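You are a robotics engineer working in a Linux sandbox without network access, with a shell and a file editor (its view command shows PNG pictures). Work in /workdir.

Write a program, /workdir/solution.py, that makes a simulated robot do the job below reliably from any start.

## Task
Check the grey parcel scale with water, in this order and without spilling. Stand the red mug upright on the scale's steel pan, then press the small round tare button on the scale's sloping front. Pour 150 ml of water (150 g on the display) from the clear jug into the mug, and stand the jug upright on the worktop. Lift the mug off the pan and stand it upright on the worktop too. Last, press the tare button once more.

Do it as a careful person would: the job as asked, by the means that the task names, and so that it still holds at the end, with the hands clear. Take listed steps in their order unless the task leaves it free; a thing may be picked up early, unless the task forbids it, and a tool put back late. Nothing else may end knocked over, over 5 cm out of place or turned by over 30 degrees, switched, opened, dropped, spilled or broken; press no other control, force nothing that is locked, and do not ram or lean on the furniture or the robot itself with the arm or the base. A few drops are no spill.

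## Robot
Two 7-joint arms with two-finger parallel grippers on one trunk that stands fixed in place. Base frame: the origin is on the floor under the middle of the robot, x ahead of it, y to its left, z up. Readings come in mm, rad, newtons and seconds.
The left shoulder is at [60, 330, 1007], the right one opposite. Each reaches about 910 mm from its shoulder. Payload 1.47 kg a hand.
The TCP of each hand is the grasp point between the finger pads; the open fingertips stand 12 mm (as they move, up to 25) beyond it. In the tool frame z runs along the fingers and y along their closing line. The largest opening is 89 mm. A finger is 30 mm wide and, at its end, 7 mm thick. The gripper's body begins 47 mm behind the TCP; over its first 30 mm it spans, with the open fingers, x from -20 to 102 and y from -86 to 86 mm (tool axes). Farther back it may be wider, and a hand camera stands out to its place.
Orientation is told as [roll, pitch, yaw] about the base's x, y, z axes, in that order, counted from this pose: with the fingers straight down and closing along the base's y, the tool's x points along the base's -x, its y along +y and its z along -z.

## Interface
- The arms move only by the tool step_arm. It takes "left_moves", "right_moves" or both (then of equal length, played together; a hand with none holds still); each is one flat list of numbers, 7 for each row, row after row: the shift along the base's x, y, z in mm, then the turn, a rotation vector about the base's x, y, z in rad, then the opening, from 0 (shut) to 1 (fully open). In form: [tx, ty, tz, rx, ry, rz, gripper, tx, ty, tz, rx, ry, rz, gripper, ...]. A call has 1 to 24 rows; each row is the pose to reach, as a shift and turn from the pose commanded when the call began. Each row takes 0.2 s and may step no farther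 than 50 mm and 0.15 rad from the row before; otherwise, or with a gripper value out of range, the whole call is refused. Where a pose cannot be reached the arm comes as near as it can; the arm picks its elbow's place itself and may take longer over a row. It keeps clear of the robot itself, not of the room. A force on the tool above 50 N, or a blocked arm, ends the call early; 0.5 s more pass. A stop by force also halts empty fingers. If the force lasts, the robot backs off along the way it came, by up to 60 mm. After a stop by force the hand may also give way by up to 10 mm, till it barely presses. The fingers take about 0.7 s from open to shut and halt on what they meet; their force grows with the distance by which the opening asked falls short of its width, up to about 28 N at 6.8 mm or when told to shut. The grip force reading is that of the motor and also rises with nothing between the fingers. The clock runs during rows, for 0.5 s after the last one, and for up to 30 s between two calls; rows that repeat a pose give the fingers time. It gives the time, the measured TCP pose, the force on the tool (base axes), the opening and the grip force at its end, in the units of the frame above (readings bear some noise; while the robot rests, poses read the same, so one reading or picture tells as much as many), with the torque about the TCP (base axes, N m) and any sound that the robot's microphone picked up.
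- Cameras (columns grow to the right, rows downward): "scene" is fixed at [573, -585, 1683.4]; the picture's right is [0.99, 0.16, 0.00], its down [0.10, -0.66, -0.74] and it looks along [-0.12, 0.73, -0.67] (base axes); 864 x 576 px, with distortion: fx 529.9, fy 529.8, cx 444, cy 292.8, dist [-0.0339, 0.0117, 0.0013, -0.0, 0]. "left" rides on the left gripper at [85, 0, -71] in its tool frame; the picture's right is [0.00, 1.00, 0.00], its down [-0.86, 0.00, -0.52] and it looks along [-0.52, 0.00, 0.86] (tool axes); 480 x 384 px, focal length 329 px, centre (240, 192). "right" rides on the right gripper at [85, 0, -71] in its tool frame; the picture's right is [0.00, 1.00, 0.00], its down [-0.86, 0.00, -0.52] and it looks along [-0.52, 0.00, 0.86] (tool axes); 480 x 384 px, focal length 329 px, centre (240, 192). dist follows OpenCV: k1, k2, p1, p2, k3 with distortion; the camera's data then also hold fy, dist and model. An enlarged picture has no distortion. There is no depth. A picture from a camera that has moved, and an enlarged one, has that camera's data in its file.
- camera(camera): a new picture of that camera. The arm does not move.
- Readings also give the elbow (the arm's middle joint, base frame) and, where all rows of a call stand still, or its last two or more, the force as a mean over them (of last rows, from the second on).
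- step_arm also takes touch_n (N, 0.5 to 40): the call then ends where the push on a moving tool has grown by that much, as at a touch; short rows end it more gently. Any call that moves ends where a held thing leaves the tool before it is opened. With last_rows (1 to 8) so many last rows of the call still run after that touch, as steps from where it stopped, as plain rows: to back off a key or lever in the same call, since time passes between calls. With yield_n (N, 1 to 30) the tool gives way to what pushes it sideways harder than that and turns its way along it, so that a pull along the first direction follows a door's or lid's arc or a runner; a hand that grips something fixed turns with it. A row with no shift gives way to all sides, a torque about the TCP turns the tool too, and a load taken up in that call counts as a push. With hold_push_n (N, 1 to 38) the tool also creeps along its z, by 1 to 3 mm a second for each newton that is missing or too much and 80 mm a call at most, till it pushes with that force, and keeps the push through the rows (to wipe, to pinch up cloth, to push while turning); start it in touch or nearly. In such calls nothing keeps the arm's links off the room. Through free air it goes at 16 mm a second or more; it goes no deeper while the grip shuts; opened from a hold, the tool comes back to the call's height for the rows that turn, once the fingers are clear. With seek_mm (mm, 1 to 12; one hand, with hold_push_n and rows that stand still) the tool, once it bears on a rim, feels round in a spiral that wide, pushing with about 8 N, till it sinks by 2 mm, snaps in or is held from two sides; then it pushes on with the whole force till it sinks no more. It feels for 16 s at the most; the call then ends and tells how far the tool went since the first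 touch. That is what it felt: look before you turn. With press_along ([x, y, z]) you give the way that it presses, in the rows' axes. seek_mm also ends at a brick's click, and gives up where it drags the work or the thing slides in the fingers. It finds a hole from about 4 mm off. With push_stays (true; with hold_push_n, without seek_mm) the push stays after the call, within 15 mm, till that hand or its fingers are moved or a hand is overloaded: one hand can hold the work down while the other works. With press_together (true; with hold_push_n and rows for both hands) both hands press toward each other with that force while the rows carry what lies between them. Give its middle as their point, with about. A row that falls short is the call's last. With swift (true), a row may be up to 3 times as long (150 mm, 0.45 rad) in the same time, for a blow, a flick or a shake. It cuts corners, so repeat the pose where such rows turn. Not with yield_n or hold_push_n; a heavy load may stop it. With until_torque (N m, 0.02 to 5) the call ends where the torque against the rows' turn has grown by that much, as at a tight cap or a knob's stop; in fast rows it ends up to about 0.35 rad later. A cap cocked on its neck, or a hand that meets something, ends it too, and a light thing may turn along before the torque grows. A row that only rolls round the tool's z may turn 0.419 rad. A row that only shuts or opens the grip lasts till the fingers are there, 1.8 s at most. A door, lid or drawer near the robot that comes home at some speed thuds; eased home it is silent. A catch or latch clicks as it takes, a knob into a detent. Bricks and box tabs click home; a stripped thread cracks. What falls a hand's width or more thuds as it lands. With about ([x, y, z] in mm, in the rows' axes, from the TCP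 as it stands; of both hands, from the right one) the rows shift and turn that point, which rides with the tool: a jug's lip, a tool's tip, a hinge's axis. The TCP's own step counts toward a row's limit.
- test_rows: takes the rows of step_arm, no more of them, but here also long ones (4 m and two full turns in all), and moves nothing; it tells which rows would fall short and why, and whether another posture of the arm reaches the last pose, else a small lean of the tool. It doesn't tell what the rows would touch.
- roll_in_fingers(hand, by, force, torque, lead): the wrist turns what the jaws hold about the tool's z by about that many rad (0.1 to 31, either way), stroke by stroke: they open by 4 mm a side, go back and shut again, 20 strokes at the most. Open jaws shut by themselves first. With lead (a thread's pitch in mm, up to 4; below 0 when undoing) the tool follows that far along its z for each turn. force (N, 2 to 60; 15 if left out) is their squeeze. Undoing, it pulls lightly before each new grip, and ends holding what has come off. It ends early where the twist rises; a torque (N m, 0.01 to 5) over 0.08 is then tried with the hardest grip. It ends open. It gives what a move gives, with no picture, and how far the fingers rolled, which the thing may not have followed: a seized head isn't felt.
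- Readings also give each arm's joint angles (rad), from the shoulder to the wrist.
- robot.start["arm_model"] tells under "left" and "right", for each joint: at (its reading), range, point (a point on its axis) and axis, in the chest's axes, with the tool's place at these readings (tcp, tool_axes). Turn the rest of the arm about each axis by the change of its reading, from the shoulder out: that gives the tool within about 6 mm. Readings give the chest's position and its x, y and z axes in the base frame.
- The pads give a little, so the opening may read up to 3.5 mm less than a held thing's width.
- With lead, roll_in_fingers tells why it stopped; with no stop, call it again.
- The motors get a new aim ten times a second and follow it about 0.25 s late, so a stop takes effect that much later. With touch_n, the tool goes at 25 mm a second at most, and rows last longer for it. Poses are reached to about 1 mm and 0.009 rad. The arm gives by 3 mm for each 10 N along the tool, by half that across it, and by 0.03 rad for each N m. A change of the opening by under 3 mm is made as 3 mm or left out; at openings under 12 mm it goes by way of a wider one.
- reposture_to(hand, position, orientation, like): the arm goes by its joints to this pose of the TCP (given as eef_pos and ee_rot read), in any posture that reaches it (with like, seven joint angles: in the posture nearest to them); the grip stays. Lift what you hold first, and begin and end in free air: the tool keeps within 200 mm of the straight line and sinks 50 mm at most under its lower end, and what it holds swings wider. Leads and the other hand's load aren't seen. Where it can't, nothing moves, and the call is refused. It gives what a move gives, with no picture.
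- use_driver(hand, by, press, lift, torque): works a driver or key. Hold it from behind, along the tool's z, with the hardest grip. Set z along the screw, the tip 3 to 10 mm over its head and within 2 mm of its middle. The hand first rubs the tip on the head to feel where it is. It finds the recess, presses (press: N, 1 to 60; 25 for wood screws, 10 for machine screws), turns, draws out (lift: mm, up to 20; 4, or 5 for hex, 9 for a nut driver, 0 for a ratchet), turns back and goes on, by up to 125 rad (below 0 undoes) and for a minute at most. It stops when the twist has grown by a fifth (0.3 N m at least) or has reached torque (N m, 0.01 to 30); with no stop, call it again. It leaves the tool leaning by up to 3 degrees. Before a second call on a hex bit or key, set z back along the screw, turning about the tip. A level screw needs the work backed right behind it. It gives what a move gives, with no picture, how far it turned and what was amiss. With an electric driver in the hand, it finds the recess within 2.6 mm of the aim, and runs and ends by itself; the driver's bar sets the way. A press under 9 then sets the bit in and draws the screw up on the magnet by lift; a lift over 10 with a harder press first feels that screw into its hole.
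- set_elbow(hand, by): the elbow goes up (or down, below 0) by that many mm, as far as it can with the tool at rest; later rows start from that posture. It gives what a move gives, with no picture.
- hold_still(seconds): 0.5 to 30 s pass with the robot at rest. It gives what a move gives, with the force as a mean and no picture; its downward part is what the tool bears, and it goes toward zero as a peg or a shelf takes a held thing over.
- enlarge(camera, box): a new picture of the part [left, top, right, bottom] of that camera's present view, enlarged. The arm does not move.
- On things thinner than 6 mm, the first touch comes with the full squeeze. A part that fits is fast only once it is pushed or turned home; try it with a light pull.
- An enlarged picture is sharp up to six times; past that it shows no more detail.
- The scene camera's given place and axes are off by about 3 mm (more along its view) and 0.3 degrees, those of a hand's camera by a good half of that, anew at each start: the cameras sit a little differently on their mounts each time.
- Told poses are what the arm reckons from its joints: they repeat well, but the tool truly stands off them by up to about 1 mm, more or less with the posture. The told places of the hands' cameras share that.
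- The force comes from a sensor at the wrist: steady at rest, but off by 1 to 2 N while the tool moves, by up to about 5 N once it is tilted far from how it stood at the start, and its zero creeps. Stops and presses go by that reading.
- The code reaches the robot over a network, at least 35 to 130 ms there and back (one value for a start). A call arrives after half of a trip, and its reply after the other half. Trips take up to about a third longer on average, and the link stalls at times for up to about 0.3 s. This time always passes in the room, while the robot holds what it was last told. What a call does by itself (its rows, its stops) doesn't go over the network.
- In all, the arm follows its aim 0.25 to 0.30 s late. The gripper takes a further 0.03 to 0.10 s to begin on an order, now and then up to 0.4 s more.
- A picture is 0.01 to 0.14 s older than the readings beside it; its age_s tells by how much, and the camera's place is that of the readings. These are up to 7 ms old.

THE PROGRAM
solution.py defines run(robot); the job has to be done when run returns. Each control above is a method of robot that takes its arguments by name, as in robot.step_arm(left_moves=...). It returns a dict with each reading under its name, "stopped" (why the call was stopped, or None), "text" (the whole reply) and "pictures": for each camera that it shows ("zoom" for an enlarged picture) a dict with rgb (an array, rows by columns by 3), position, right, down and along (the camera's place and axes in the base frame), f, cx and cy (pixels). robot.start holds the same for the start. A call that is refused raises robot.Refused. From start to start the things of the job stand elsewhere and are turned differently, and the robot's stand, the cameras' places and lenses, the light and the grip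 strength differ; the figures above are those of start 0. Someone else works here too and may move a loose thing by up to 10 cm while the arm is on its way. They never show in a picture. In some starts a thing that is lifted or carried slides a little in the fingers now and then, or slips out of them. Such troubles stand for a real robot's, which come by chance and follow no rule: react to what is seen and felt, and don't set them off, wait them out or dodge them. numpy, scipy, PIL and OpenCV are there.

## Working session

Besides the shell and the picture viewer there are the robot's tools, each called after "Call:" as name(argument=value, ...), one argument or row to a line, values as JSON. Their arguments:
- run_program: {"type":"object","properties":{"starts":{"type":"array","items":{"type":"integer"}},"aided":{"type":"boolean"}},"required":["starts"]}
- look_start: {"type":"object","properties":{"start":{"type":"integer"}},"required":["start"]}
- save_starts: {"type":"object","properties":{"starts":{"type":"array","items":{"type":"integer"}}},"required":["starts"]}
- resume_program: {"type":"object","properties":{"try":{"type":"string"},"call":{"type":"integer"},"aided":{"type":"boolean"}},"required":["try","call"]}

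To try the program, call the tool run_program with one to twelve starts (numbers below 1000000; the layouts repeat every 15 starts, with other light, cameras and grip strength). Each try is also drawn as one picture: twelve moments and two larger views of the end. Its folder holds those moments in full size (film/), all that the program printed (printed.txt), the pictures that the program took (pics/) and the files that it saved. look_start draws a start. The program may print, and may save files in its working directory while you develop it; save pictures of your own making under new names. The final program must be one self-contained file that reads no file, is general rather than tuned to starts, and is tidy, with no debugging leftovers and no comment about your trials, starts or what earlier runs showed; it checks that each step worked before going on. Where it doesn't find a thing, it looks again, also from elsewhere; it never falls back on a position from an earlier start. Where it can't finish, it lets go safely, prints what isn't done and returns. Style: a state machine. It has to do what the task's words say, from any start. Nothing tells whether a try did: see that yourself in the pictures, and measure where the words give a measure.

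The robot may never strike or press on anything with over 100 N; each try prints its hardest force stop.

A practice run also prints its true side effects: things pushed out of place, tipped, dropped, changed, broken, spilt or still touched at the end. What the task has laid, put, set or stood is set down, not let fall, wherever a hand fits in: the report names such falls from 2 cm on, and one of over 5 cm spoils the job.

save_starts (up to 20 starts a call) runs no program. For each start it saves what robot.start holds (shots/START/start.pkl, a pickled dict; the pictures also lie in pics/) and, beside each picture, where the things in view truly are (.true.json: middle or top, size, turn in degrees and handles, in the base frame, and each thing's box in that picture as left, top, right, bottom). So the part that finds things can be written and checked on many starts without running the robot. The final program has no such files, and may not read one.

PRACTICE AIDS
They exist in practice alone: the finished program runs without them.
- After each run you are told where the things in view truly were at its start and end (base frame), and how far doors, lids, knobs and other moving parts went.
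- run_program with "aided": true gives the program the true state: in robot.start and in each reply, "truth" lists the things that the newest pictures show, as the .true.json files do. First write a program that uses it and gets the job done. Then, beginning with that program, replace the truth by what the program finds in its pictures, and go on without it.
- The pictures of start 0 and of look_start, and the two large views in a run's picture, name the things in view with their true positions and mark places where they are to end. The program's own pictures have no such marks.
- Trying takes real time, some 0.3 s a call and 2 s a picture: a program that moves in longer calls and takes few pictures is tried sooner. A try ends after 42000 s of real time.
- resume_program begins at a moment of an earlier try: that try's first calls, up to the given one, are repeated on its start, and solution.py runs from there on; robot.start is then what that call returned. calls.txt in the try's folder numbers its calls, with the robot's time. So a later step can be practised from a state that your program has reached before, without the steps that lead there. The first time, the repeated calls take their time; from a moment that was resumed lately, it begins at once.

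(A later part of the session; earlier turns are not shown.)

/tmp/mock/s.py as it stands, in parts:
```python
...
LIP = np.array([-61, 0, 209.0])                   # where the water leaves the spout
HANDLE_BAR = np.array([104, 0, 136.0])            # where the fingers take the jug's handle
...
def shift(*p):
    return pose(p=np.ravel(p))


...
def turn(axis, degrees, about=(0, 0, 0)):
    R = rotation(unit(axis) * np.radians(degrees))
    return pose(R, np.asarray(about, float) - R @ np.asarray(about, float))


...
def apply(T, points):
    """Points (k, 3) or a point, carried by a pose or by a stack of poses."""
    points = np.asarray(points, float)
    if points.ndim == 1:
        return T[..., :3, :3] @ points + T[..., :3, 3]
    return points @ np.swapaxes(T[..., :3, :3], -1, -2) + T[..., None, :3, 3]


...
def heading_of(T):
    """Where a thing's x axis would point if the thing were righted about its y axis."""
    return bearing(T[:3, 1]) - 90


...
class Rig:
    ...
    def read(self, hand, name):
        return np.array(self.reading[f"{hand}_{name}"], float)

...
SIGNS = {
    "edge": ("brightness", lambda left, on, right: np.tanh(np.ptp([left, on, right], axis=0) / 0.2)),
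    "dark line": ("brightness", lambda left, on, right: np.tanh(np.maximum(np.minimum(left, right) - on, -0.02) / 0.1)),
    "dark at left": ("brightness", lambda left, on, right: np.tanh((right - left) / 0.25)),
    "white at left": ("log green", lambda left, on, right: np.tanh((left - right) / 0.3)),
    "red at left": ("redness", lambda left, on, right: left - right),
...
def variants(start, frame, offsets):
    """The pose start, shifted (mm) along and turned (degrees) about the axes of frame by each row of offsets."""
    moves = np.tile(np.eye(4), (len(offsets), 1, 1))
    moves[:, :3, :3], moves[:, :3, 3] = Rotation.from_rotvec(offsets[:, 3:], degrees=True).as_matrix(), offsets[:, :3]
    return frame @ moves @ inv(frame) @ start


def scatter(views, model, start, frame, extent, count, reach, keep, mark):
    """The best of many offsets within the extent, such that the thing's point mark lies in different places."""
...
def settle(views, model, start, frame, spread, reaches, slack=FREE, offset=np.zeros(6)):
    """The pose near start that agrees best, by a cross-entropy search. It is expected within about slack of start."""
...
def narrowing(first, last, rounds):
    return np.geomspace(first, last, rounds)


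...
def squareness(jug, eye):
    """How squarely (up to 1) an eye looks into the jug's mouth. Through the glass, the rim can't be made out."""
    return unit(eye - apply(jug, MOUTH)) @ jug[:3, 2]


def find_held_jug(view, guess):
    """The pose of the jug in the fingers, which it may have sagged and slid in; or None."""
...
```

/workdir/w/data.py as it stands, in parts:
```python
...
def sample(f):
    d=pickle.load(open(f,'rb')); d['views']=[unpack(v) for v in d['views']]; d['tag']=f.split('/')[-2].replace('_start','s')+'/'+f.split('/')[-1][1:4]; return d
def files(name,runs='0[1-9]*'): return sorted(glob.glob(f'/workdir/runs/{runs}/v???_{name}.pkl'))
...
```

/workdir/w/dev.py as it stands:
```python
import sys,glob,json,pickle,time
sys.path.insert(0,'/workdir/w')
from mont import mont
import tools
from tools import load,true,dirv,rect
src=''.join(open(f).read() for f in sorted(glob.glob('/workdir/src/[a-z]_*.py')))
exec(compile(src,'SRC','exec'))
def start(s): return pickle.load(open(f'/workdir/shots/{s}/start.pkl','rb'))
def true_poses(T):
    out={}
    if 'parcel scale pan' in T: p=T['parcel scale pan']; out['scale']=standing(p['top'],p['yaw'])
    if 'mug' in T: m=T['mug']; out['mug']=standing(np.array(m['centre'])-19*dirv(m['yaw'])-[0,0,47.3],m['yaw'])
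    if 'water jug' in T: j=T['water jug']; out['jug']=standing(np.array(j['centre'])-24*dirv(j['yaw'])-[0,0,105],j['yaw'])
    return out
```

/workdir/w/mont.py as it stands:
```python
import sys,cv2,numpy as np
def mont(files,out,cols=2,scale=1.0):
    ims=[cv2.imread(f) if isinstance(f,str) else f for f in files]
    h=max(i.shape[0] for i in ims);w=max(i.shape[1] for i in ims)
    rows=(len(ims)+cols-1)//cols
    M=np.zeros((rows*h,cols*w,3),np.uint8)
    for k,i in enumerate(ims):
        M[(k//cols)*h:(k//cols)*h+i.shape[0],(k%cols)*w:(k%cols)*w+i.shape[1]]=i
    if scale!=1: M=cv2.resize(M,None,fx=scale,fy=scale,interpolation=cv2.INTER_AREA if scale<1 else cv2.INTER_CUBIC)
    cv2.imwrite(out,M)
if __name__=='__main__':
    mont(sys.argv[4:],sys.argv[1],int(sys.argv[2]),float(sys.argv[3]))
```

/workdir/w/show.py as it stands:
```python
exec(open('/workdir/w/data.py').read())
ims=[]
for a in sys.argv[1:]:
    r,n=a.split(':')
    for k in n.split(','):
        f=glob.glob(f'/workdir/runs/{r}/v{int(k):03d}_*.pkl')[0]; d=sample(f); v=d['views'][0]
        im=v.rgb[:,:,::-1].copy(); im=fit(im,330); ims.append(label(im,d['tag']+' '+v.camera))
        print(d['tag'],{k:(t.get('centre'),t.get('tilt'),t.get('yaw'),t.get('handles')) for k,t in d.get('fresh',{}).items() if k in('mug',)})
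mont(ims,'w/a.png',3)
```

```bash
cd /workdir && for s in 308 310 301 306; do echo $s; grep " lip " runs/033_start$s/printed.txt | sed 's/.*display [a-z]* \([0-9]*\) tilt \([0-9.]*\) *Fz/\1g \2/' | tr -s ' ' | awk '{k=$2 $3 $5 $6} k!=p{print} {p=k}'; done; sed -n '/== aim/,/== stand_jug/p' runs/033_start310/printed.txt | grep find_held | cut -c1-190
```

```text
308
0g 49.00 -11.9 M [-122.4 -188.5 -10. ] lip [ 7.8 12.9 85.4]
0g 60.26 -11.8 M [27. 81.7 10. ] lip [ 7.7 -0.9 34.2]
0g 71.36 -12.0 M [ -6.5 280.1 -20. ] lip [ 8.8 -3.8 21.7]
0g 72.87 -12.0 M [-16.1 310.2 -20. ] lip [ 8.8 -2.4 22.2]
0g 73.90 -12.2 M [-44.7 264.6 -10. ] lip [ 8.3 -1.2 22.1]
0g 74.99 -11.5 M [ 54.4 349.3 20. ] lip [ 6.9 1. 23.1]
0g 76.49 -11.7 M [ 50.3 185.4 50. ] lip [ 7.5 -21.8 24.5]
0g 77.44 -12.1 M [ 42.6 365.5 40. ] lip [ 8.7 -23. 25. ]
10g 78.78 -11.8 M [ 96.9 392.8 -10. ] lip [ 7.7 -21.1 24.7]
20g 79.90 -11.9 M [ 66.8 383.2 20. ] lip [ 9.1 -19.3 23.3]
40g 81.09 -11.3 M [ 96. 478.8 -20. ] lip [ 7.9 -19.2 23.5]
60g 81.89 -11.4 M [ 61.5 441.3 -10. ] lip [ 9.9 -16.4 24. ]
80g 82.25 -11.2 M [ 61.5 441.3 10. ] lip [ 10.1 -19.3 25. ]
95g 82.82 -11.1 M [ 47.5 443.4 30. ] lip [ 9.8 -18.7 25.5]
110g 83.51 -10.6 M [ 85.7 459. -10. ] lip [ 8.9 -18.9 25.3]
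125g 83.84 -10.8 M [ 63.7 455.2 -20. ] lip [ 10.2 -22. 25.1]
140g 83.84 -10.2 M [ 91.6 450.9 50. ] lip [ 9.5 -21.4 25.7]
150g 57.44 -10.6 M [ 15.5 -38.2 50. ] lip [ 9.9 -16.8 35.7]
310
0g 48.01 -11.5 M [ -5. -192. 60.] lip [ 8. 9.6 85.9]
0g 61.19 -11.7 M [45.6 72.2 70. ] lip [10.1 -2.9 32.9]
0g 73.24 -11.8 M [ 42.5 308.2 60. ] lip [ 7.5 -16.6 23.8]
0g 74.23 -11.8 M [ 74.3 332.4 20. ] lip [ 7. -16.1 23.7]
0g 75.62 -11.8 M [ 10.3 334.1 30. ] lip [ 7.9 -16.4 23.8]
0g 76.84 -11.7 M [ 54. 392.3 60. ] lip [ 9.1 -12.4 22.6]
10g 77.88 -11.4 M [ 57.9 420.3 70. ] lip [ 8.3 -11.9 23.3]
20g 79.00 -11.6 M [ 56. 406.3 70. ] lip [ 9.8 -9.3 24.3]
35g 80.04 -11.6 M [ 21.9 418.1 40. ] lip [ 8.3 -7.5 24. ]
50g 80.91 -11.5 M [ 43.9 422.2 50. ] lip [ 8.5 -4.8 23.2]
75g 81.74 -11.0 M [ 37.9 430.2 80. ] lip [ 9.3 -4.2 23.2]
90g 82.20 -11.1 M [ -8. 408. 60.] lip [ 5.5 -5.1 25.6]
110g 83.09 -11.0 M [ 17.8 440.1 70. ] lip [ 6.5 -4.5 25.5]
125g 83.09 -10.5 M [ 31.8 438.2 60. ] lip [ 5.6 -1.3 26.9]
140g 83.09 -10.5 M [ 23.8 432.1 80. ] lip [ 5.6 -1.3 26.9]
150g 56.74 -10.7 M [-11.8 -34.1 40. ] lip [ 8. 0.1 38.9]
301
0g 53.02 -11.1 M [ 156.5 -44.9 -180. ] lip [ 8.2 -4.5 77.4]
0g 59.66 -11.5 M [ 145. 88.8 -160. ] lip [ 6.7 -3.1 37.9]
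0g 69.66 -11.6 M [ 119.2 284.1 -170. ] lip [ 8.7 -3. 23.2]
0g 70.94 -11.5 M [ 148.1 313.5 -160. ] lip [ 8.1 -5.8 23.4]
0g 72.41 -11.9 M [ 101.6 331.9 -160. ] lip [ 8.9 -4.4 22.1]
0g 73.42 -11.6 M [ 92.6 385. -200. ] lip [11.6 -8.6 20.4]
0g 74.51 -12.0 M [ 75.5 374.6 -150. ] lip [11.1 -7.2 20.7]
0g 75.80 -11.7 M [ 130. 419.6 -170. ] lip [11.3 -5.3 21.3]
25g 77.20 -11.3 M [ 169.3 432. -170. ] lip [11.8 -5.3 20.7]
40g 78.09 -11.2 M [ 150.4 443.8 -150. ] lip [13.1 -5. 20.2]
60g 78.82 -10.8 M [ 186.4 442.4 -160. ] lip [13.1 -9.1 20.3]
75g 79.63 -10.8 M [ 153.7 457.6 -140. ] lip [13.1 -8.6 20.3]
100g 80.52 -10.8 M [ 134.7 469.4 -130. ] lip [12.9 -7.1 20.8]
130g 81.01 -10.3 M [ 143.2 474.6 -160. ] lip [ 13.4 -10. 19.9]
150g 57.99 -10.0 M [ 150.7 21.9 -120. ] lip [ 13.7 -11.7 28.6]
306
0g 53.48 -11.2 M [ 29.2 -136.2 20. ] lip [11.8 10.5 74.5]
0g 62.55 -10.7 M [81.2 76.9 30. ] lip [ 3. 1.3 37.6]
0g 72.51 -11.0 M [ 82.5 221.1 20. ] lip [ 0.7 0.6 26.7]
0g 73.99 -11.4 M [110.5 251.4 20. ] lip [ 1. 0.8 26.4]
0g 75.16 -11.3 M [ 71.9 273.9 10. ] lip [ 1.8 -0.2 25.3]
0g 76.41 -11.4 M [ 10.7 257.8 -20. ] lip [ 5.5 1.7 24.2]
0g 77.59 -11.3 M [124.7 284.5 90. ] lip [ 3.6 2.4 24.6]
0g 78.68 -11.3 M [ 91.9 334.7 40. ] lip [ 6.5 0.9 23.6]
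0g 79.85 -11.3 M [ 89.3 357. 20. ] lip [ 6.2 -0.8 23. ]
0g 81.43 -11.3 M [ 75.8 395.9 -20. ] lip [ 9.2 2.8 20.6]
15g 82.30 -11.7 M [ 6.6 410.4 30. ] lip [ 8.8 1.5 22.1]
30g 83.67 -10.3 M [137. 412. 20.] lip [10.1 2.1 21.8]
55g 84.47 -10.8 M [103.9 426.2 30. ] lip [10.5 1.1 20.3]
70g 85.41 -10.9 M [ 51.1 415.6 0. ] lip [12.5 1.7 19.6]
95g 86.13 -10.2 M [142.8 439.7 20. ] lip [11.8 4.2 21.2]
110g 86.45 -10.4 M [ 67.8 426.5 50. ] lip [12.2 5.1 19.5]
125g 86.82 -10.2 M [ 67.8 426.5 10. ] lip [11.8 0.8 21.2]
135g 86.82 -9.5 M [151.2 445.1 30. ] lip [13.4 1.8 19.4]
140g 86.82 -9.7 M [120.6 437.1 30. ] lip [12.4 3.1 19.9]
145g 86.82 -9.8 M [ 95.5 420.7 20. ] lip [12.4 3.1 19.9]
150g 61.70 -9.8 M [ 82.4 -89.5 -10. ] lip [12.4 3.7 30. ]
[ 124.0| 177]   v24 find_held_jug scene [ 487.8  374.2 1106. ] -220 ERR [ 0.1 -2.3  5. ] 2.2 deg tilt 48.0 in hand [-0.5 -0.6 -4.2] bar [ 2.  -2.1 -2.1] 0.1s
[ 127.4| 183]   v26 find_held_jug scene [ 474.4  390.7 1096.4] -216 ERR [-0.2  0.7  1.1] 0.7 deg tilt 61.2 in hand [-0.2 -1.  -2.9] bar [ 2.3 -0.8 -3.4] 0.0s
[ 131.2| 266]   v30 find_held_jug scene [ 474.3  394.5 1140.6] -214 ERR [ 0.2 -0.5  2.4] 1.1 deg tilt 75.2 in hand [ 2.  -0.7  0.6] bar [ 2.6 -2.9 -2.3] 0.1s
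[ 133.0| 335]   v33 find_held_jug scene [ 472.2  394.8 1149.5] -215 ERR [-1.1  2.5 -0.6] 1.1 deg tilt 78.3 in hand [ 1.6 -1.5  0.6] bar [ 1.7 -4.8 -3.1] 0.0s
[ 134.9| 426]   v36 find_held_jug scene [ 469.9  389.  1158.5] -214 ERR [-1.   1.   0.5] 1.3 deg tilt 80.2 in hand [ 1.9 -1.2  0.1] bar [ 2.7 -4.5 -2.3] 0.0s
[ 136.8| 524]   v39 find_held_jug scene [ 468.1  390.8 1169.7] -215 ERR [-3.3  3.8 -1.6] 3.1 deg tilt 83.9 in hand [ 1.1 -3.2 -1.2] bar [ 2.2 -9.9 -1.9] 0.0s
[ 138.7| 618]   v42 find_held_jug scene [ 470.3  388.1 1170.5] -215 ERR [-2.3  4.3 -3.1] 3.4 deg tilt 84.1 in hand [ 0.9 -2.1  2.3] bar [-0.2 -3.7 -3.2] 0.0s
[ 146.0| 918]   v66 find_held_jug scene [ 471.8  375.8 1085.1] -214 ERR [-0.9 -0.3  0.2] 2.4 deg tilt 56.7 in hand [ 2.2  0.2 -0.3] bar [ 0.  -5.6 -6.7] 0.0s
```

```bash
cd /workdir && sed -n '1,/== take_jug/p' runs/033_start312/printed.txt | grep -E "scene|refresh|release|find_mug" | cut -c1-150; cat w/data.py; cat w/t_fh.py; ls runs/*/v*find_held_jug.pkl | wc -l;  ls runs/*/v*find_held_jug.pkl | cut -d/ -f2 | uniq -c | tr -s ' \n' ' '
```

```text
[   7.6|   9]   v1 find_mug scene [ 605.5 -110.   908.9] -248 ERR [-9.7 -2.  -0.8] 3.0 deg 0.6s
[   7.6|  11]   v2 find_mug scene [ 606.9 -111.8  911.6] -252 ERR [-8.3 -3.9  1.9] 1.0 deg 0.3s
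[   7.6|  13]   v3 find_scale scene [ 721.8  233.9 1016.6] -44 ERR [-8.2 -5.1  1.6] 1.5 deg 0.6s
[  13.0|  18]   v4 find_mug right [ 614.8 -107.6  909.8] -252 ERR [-0.4  0.4  0.1] 1.0 deg 0.2s
[  13.0|  19]   v5 find_mug scene [ 606.1 -110.7  909.9] -252 ERR [-9.1 -2.8  0.2] 1.0 deg 0.3s
[  13.0|  21]    refresh_scale [ 729.7  237.9 1016.4] -43.7 lean 0.9 worktop 909.8 scene_error [-8.7 -3.1  0. ] ERR [-0.3 -1.1  1.4] 1.3 cpu 0
[  13.0|  23]   v6 find_jug scene None 0.5s
[  24.8|  35]   v9 find_mug left [ 612.3 -106.1  909.4] -248 ERR [-2.9  1.9 -0.3] 3.0 deg 0.2s
[  31.7|  44]   v10 find_mug left [ 671.5 -109.6  909.5] -252 ERR [-1.4  0.5 -0.2] 0.0 deg 0.2s
[  31.7|  45]   v11 find_jug scene None 0.1s
[  31.7|  46]   v12 find_mug scene [ 673.1 -109.1  909.5] -252 ERR [ 0.2  1.  -0.2] 0.0 deg 0.3s
[  37.3|  54]   v13 find_mug left [ 671.9 -108.7  912.6] -252 ERR [-1.   1.4  2.9] 0.0 deg 0.1s
[  40.2|  58]   v14 find_mug left [ 672.6 -108.9  911.7] -252 ERR [-0.3  1.2  2. ] 0.0 deg 0.2s
[  43.3|  62]   v15 find_mug scene [ 671.9 -109.9  909.6] -252 ERR [-1.   0.1 -0.1] 0.0 deg 0.2s
[  67.9|  92]    release F [1.  0.1 4.1] unladen -0.0 z 1014.0
[  74.1| 100]   v16 find_mug left [ 703.   210.  1013.8] -224 ERR [-0.2  0.7 -0.9] 2.0 deg 0.1s
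[  74.1| 101]    refresh_scale [ 728.1  238.6 1016.7] -43.8 lean 1.1 worktop 909.8 scene_error [-6.9 -5.3  0. ] ERR [-1.9 -0.4  1.7] 1.2 cpu 0
[  89.4| 123]   v18 display scene 0 
exec(open('/workdir/w/dev.py').read())
np.set_printoptions(precision=1,suppress=True,linewidth=220)
def unpack(d):
    v=View.__new__(View); v.__dict__.update(d); v.rgb=cv2.imdecode(d['rgb'],1); v.layers={}; return v
def sample(f):
    d=pickle.load(open(f,'rb')); d['views']=[unpack(v) for v in d['views']]; d['tag']=f.split('/')[-2].replace('_start','s')+'/'+f.split('/')[-1][1:4]; return d
def files(name,runs='0[1-9]*'): return sorted(glob.glob(f'/workdir/runs/{runs}/v???_{name}.pkl'))
def draw(v,P,col=(0,255,0),im=None,k=1):
    im=cv2.resize(v.rgb[:,:,::-1],None,fx=k,fy=k,interpolation=cv2.INTER_CUBIC) if im is None else im
    for u in v.project(np.reshape(P,(-1,3))):
        if np.all(np.abs(u)<5000): cv2.circle(im,tuple(int(round(a)) for a in (u*k-.5)*16),14,col,-1,cv2.LINE_AA,4)
    return im
def fit(im,h=256):
    return cv2.resize(im,(int(im.shape[1]*h/im.shape[0]),h),interpolation=cv2.INTER_AREA)
def label(im,t): cv2.putText(im,t,(3,12),0,.42,(0,0,0),3); cv2.putText(im,t,(3,12),0,.42,(0,255,255)); return im
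_ME={}
def calibrate(d):
    if d.get('corrected'): return d
    s=int(d['tag'].split('s')[1].split('/')[0])
    for v in d['views']:
        if v.camera in HANDS:
            if (s,v.camera) not in _ME: _ME[s,v.camera]=mount_error(start(s)['pictures'][v.camera])
            v.place=v.place@inv(CAMERA_MOUNT)@shift(-_ME[s,v.camera])@CAMERA_MOUNT
    return d
def layout(s):
    d=json.load(open(f'/workdir/shots/{s}/pics/000_scene.true.json')); d=d if isinstance(d,list) else d['things']
    d={t['name']:t for t in d}; P=true_poses(d); P['button']=np.array(d['parcel scale tare button']['handles'][0]) if 'parcel scale tare button' in d else None
    if s%15==4 and 'scale' in P: P['scale']=P['scale']@turn(Y,-2.85)
    return P
def start_of(d): return int(d['tag'].split('s')[1].split('/')[0])
exec(open('/workdir/w/data.py').read())
_bf=best_fit; LAST=[None]
def best_fit(f,*a,**k): LAST[0]=_bf(f,0,0); return _bf(f,*a,**k)
for f in files('fit_held_jug'):
    d=calibrate(sample(f)); T=d['truth']; nom=d['args'][0]; g=nom@turn(Y,-4.3,HANDLE_BAR); S=layout(start_of(d))
    for vs in ([[v] for v in d['views']]+[d['views']]*(len(d['views'])>1)):
        t=time.time(); r=fit_held_jug(vs,g); t=time.time()-t; F=LAST[0]; H=turn(Z,-heading_of(T))
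        print(d['tag'],[v.camera for v in vs],'cos',np.array([unit(v.eye-apply(T,MOUTH))@T[:3,2]*10 for v in vs]),'prior',apply(H,apply(g,LIP)-apply(T,LIP)),'err',None if r is None else apply(H,apply(r,LIP)-apply(T,LIP)),'tilt %.1f'%(lean_of(F.pose)-lean_of(T)),'%.2f %.2f %.1fs'%(F.score,F.share,t))
184
 2 023_start11 1 023_start12 2 023_start14 2 023_start6 10 028_start10 1 028_start12 9 028_start4 9 028_start7 9 028_start8 13 028_start9 10 029_start210 8 029_start211 8 029_start212 2 029_start213 9 029_start215 8 029_start216 9 030_start218 10 030_start219 1 030_start221 1 030_start222 7 030_start223 8 030_start224 8 033_start301 10 033_start306 8 033_start308 9 033_start309 8 033_start310 2 033_start312 
```

```bash
cd /workdir && python3 w/show.py 033_start308:35,38,41,44,47 033_start312:19,21 033_start310:68,79 >/dev/null
```

```text
(no output)
```

View /workdir/w/a.png

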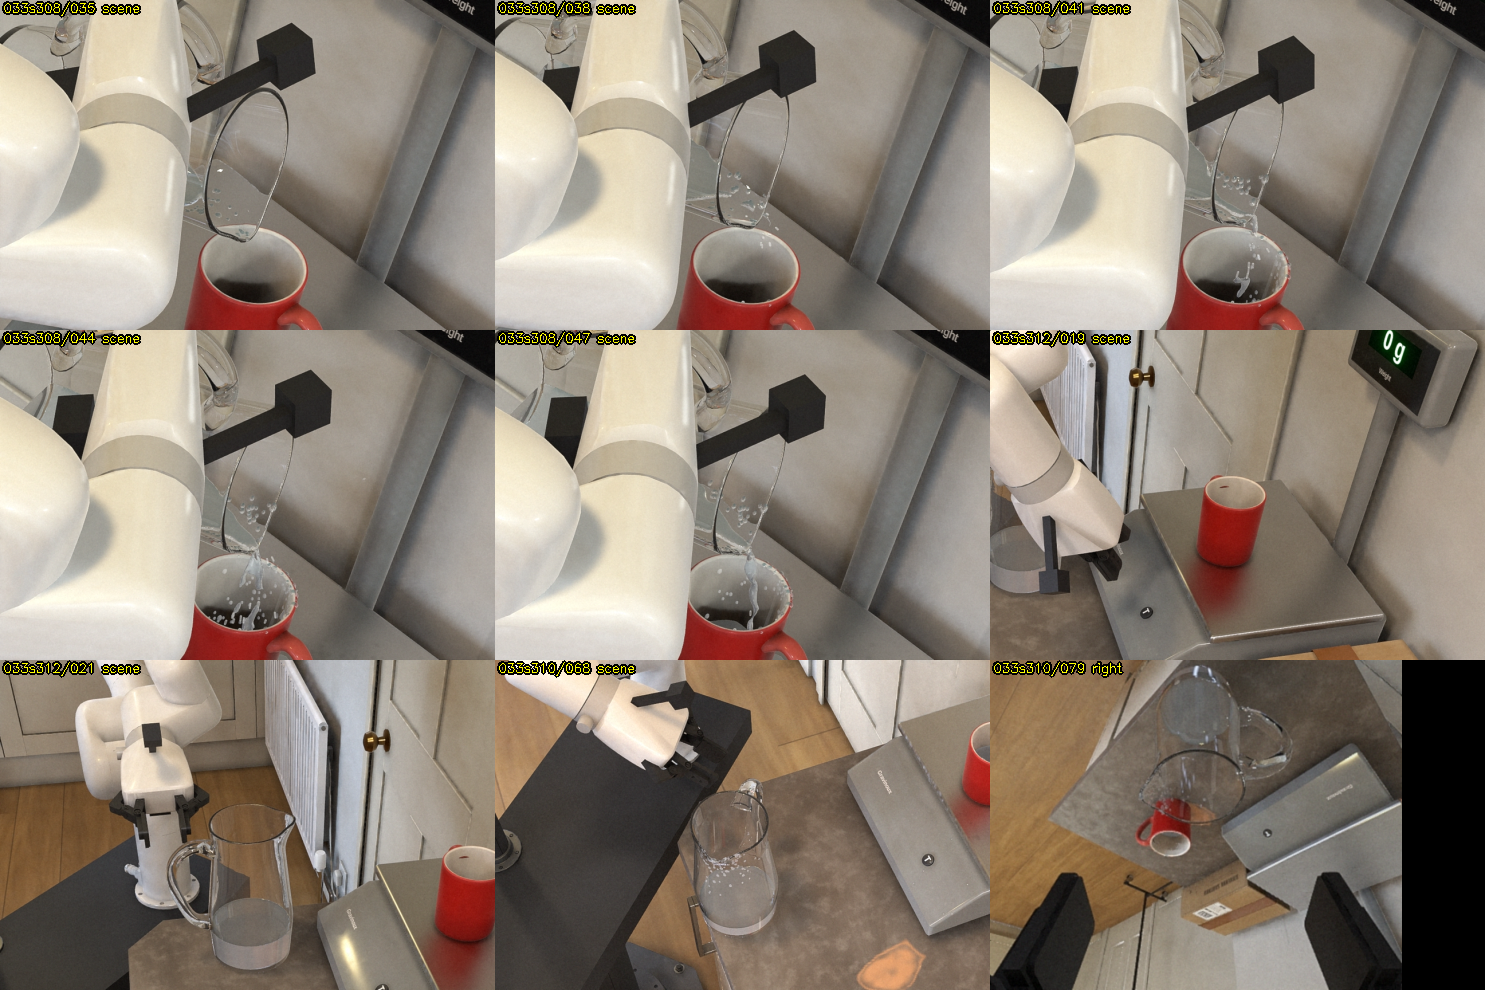

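```bash
cd /workdir && cat w/dev.py && cat > w/t_fh2.py <<'E'
exec(open('/workdir/w/data.py').read())
_bf=best_fit; LAST=[None]
def best_fit(f,*a,**k): LAST[0]=_bf(f,0,0); return _bf(f,*a,**k)
rows=[]
for f in files('find_held_jug','0[23][38]*'):
    d=sample(f); T=d['truth']
    if T is None or 'water jug' not in d.get('fresh',{}): continue
    v=d['views'][0]; g=d['args'][0]
    r=find_held_jug(v,g); F=LAST[0]; H=turn(Z,-heading_of(T))
    e=apply(H,apply(F.pose,LIP)-apply(T,LIP)); p=apply(H,apply(g,LIP)-apply(T,LIP))
    rows.append((F.score,F.share,squareness(T,v.eye),norm(e),norm(p)))
    if F.score<0.62 or norm(e)>8: print(d['tag'],v.camera,'sq %.2f'%squareness(T,v.eye),'prior',p,'err',e,'%.2f %.2f'%(F.score,F.share),'NONE'*(r is None))
R=np.array(rows); print(len(R),np.percentile(R[:,0],[5,25,50]).round(2).tolist(),np.percentile(R[:,3],[50,90,100]))
E
timeout 500 python3 w/t_fh2.py
```

```text
import sys,glob,json,pickle,time
sys.path.insert(0,'/workdir/w')
from mont import mont
import tools
from tools import load,true,dirv,rect
src=''.join(open(f).read() for f in sorted(glob.glob('/workdir/src/[a-z]_*.py')))
exec(compile(src,'SRC','exec'))
def start(s): return pickle.load(open(f'/workdir/shots/{s}/start.pkl','rb'))
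def true_poses(T):
    out={}
    if 'parcel scale pan' in T: p=T['parcel scale pan']; out['scale']=standing(p['top'],p['yaw'])
    if 'mug' in T: m=T['mug']; out['mug']=standing(np.array(m['centre'])-19*dirv(m['yaw'])-[0,0,47.3],m['yaw'])
    if 'water jug' in T: j=T['water jug']; out['jug']=standing(np.array(j['centre'])-24*dirv(j['yaw'])-[0,0,105],j['yaw'])
    return out
028s10/028 scene sq 0.65 prior [-0.3  2.8 -0.6] err [-4.7  6.7  4.9] 0.94 1.00 
028s9/025 scene sq 0.94 prior [ 1.3 19.2 -1.4] err [-7.7  3.8  8.3] 0.97 1.00 
028s9/030 right sq 0.36 prior [-0.2 -1.1 -1.8] err [-6.5 11.6  6.1] 0.35 1.00 NONE
028s9/034 right sq 0.34 prior [ 0.5 -2.9 -2.2] err [-5.4 11.7  6.1] 0.43 1.00 NONE
028s9/038 right sq 0.29 prior [ 0.2 -2.3 -2.4] err [-2.3  4.6  0.6] 0.45 0.96 NONE
028s9/071 right sq 0.60 prior [-0.7 -4.  -1.2] err [-0.5 -5.3 -0. ] 0.59 0.92 
033s301/040 scene sq 0.61 prior [-3.8  3.   0.7] err [-6.3  6.5  2.3] 0.96 1.00 
033s301/043 scene sq 0.59 prior [-5.3  6.3  1.9] err [-6.7  8.5  3.1] 0.99 1.00 
033s301/046 scene sq 0.60 prior [-4.9  6.3  1.1] err [-5.8  7.   2.4] 0.98 1.00 
033s306/023 scene sq 1.00 prior [-0.6 -9.   1.6] err [ 6.1 -2.3 -5.4] 0.99 1.00 
033s306/025 scene sq 0.99 prior [ 7.  -1.3 -5.3] err [ 6.8 -0.9 -6.3] 0.97 1.00 
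033s306/056 scene sq 1.00 prior [-2.6 -2.4  4.4] err [ 8.8 -3.5 -7.2] 0.90 1.00 
033s308/038 scene sq 0.38 prior [ 2.  24.6 -1.6] err [ 3.6  0.7 -4.7] 0.48 0.80 NONE
033s308/041 scene sq 0.39 prior [ 1.2 20.3 -1.6] err [ 0.  -4.4 -0.3] 0.49 0.74 NONE
033s308/044 scene sq 0.37 prior [ 1.  20.4 -1.3] err [ 2.  -3.1 -1.8] 0.56 0.74 
033s308/047 scene sq 0.32 prior [-0.  20.  -2.6] err [ 4.3 -0.5 -4.5] 0.52 0.72 NONE
033s310/039 scene sq 0.55 prior [-0.3  3.4  1.6] err [ 4.9 -1.4 -1.6] 0.62 0.88 
033s312/046 scene sq 0.43 prior [-1.4 -7.2 -2.5] err [1.3 2.5 5.1] 0.56 1.00 NONE
103 [0.52, 0.77, 0.92] [ 3.9  7.9 14.7]
```

```bash
cd /workdir && cat > w/t_fh3.py <<'E'
exec(open('/workdir/w/data.py').read())
D=[]
for f in files('find_held_jug','0[23][38]*'):
    d=sample(f)
    if d['truth'] is not None and 'water jug' in d.get('fresh',{}): D.append(d)
dark=SIGNS['dark line']
def variant(k):
    return ("brightness", lambda l,o,r: np.maximum(np.tanh(np.maximum(np.minimum(l,r)-o,-0.02)/0.1), k*np.tanh((o-np.maximum(l,r))/0.1)))
def run(v,g,last):
    frame, views, slack = g @ shift(HANDLE_BAR), [v], [2, 6, 5, 5, 5, 5]
    fits = [settle(views, jug_rim, g, frame, [1, 2, 2, 1.2, 1.2, 1.2], narrowing(4, last, 9), slack, offset)
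            for offset in scatter(views, jug_rim, g, frame, [3, 12, 10, 8, 8, 8], 3000, 4, 3, LIP)]
    return best_fit(fits,0,0)
for name,sg,last in (('dark',dark,2.2),('dark1.7',dark,1.7),('b.7',variant(.7),2.2)):
    SIGNS['dark line']=sg; R=[]; rng=np.random.default_rng(1)
    for d in D:
        v=d['views'][0]; T=d['truth']; g0=d['args'][0]; H=turn(Z,-heading_of(T))
        for kind in (0,1):
            s=rng.choice([-1,1])*kind*(norm(apply(g0,LIP)-apply(T,LIP))<10)
            g=variants(g0,g0@shift(HANDLE_BAR),s*np.array([[0,6,0,-3,0,-4.]]))[0]
            F=run(v,g,last); e=apply(H,apply(F.pose,LIP)-apply(T,LIP))
            R.append((kind,F.score,F.share,norm(e[:2]),squareness(T,v.eye)))
    R=np.array(R)
    for kind in (0,1):
        r=R[R[:,0]==kind]; print(name,kind,'err',np.percentile(r[:,3],[50,90,97,100]),' low:',[(round(a,2),int(b)) for a,b in sorted(r[:,[1,3]].tolist())[:11]],' bad:',[(round(a,2),int(b)) for a,b in r[r[:,3]>12][:,[1,3]].tolist()])
E
timeout 570 python3 w/t_fh3.py
```

```text
dark 0 err [ 2.8  6.8  9.5 13.3]  low: [(0.35, 13), (0.43, 12), (0.45, 5), (0.48, 3), (0.49, 4), (0.52, 4), (0.56, 2), (0.56, 3), (0.59, 5), (0.62, 5), (0.63, 2)]  bad: [(0.35, 13), (0.43, 12)]
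dark 1 err [ 3.1  7.3 10.2 15.4]  low: [(0.39, 11), (0.41, 2), (0.42, 3), (0.48, 3), (0.49, 4), (0.52, 4), (0.56, 3), (0.6, 5), (0.6, 8), (0.6, 5), (0.62, 8)]  bad: [(0.96, 13), (0.99, 15)]
dark1.7 0 err [ 3.2  7.5 10.8 12.9]  low: [(0.35, 10), (0.37, 11), (0.39, 6), (0.4, 3), (0.42, 3), (0.45, 4), (0.49, 5), (0.51, 10), (0.53, 1), (0.54, 4), (0.54, 0)]  bad: [(0.71, 12)]
dark1.7 1 err [ 3.2  7.1  9.7 14.2]  low: [(0.33, 10), (0.37, 3), (0.39, 6), (0.4, 3), (0.42, 3), (0.44, 2), (0.45, 4), (0.49, 1), (0.51, 7), (0.55, 3), (0.56, 3)]  bad: [(0.92, 14)]
b.7 0 err [ 2.7  6.9 10.8 20.8]  low: [(0.43, 13), (0.46, 6), (0.47, 12), (0.64, 4), (0.66, 1), (0.68, 5), (0.68, 2), (0.68, 5), (0.68, 0), (0.69, 2), (0.69, 1)]  bad: [(0.43, 13), (0.47, 12), (0.75, 20)]
b.7 1 err [ 3.1  7.1 11.  20.8]  low: [(0.36, 9), (0.44, 4), (0.48, 3), (0.66, 1), (0.67, 3), (0.68, 7), (0.68, 5), (0.68, 5), (0.68, 2), (0.69, 1), (0.71, 2)]  bad: [(0.96, 13), (0.99, 15), (0.75, 20)]
```

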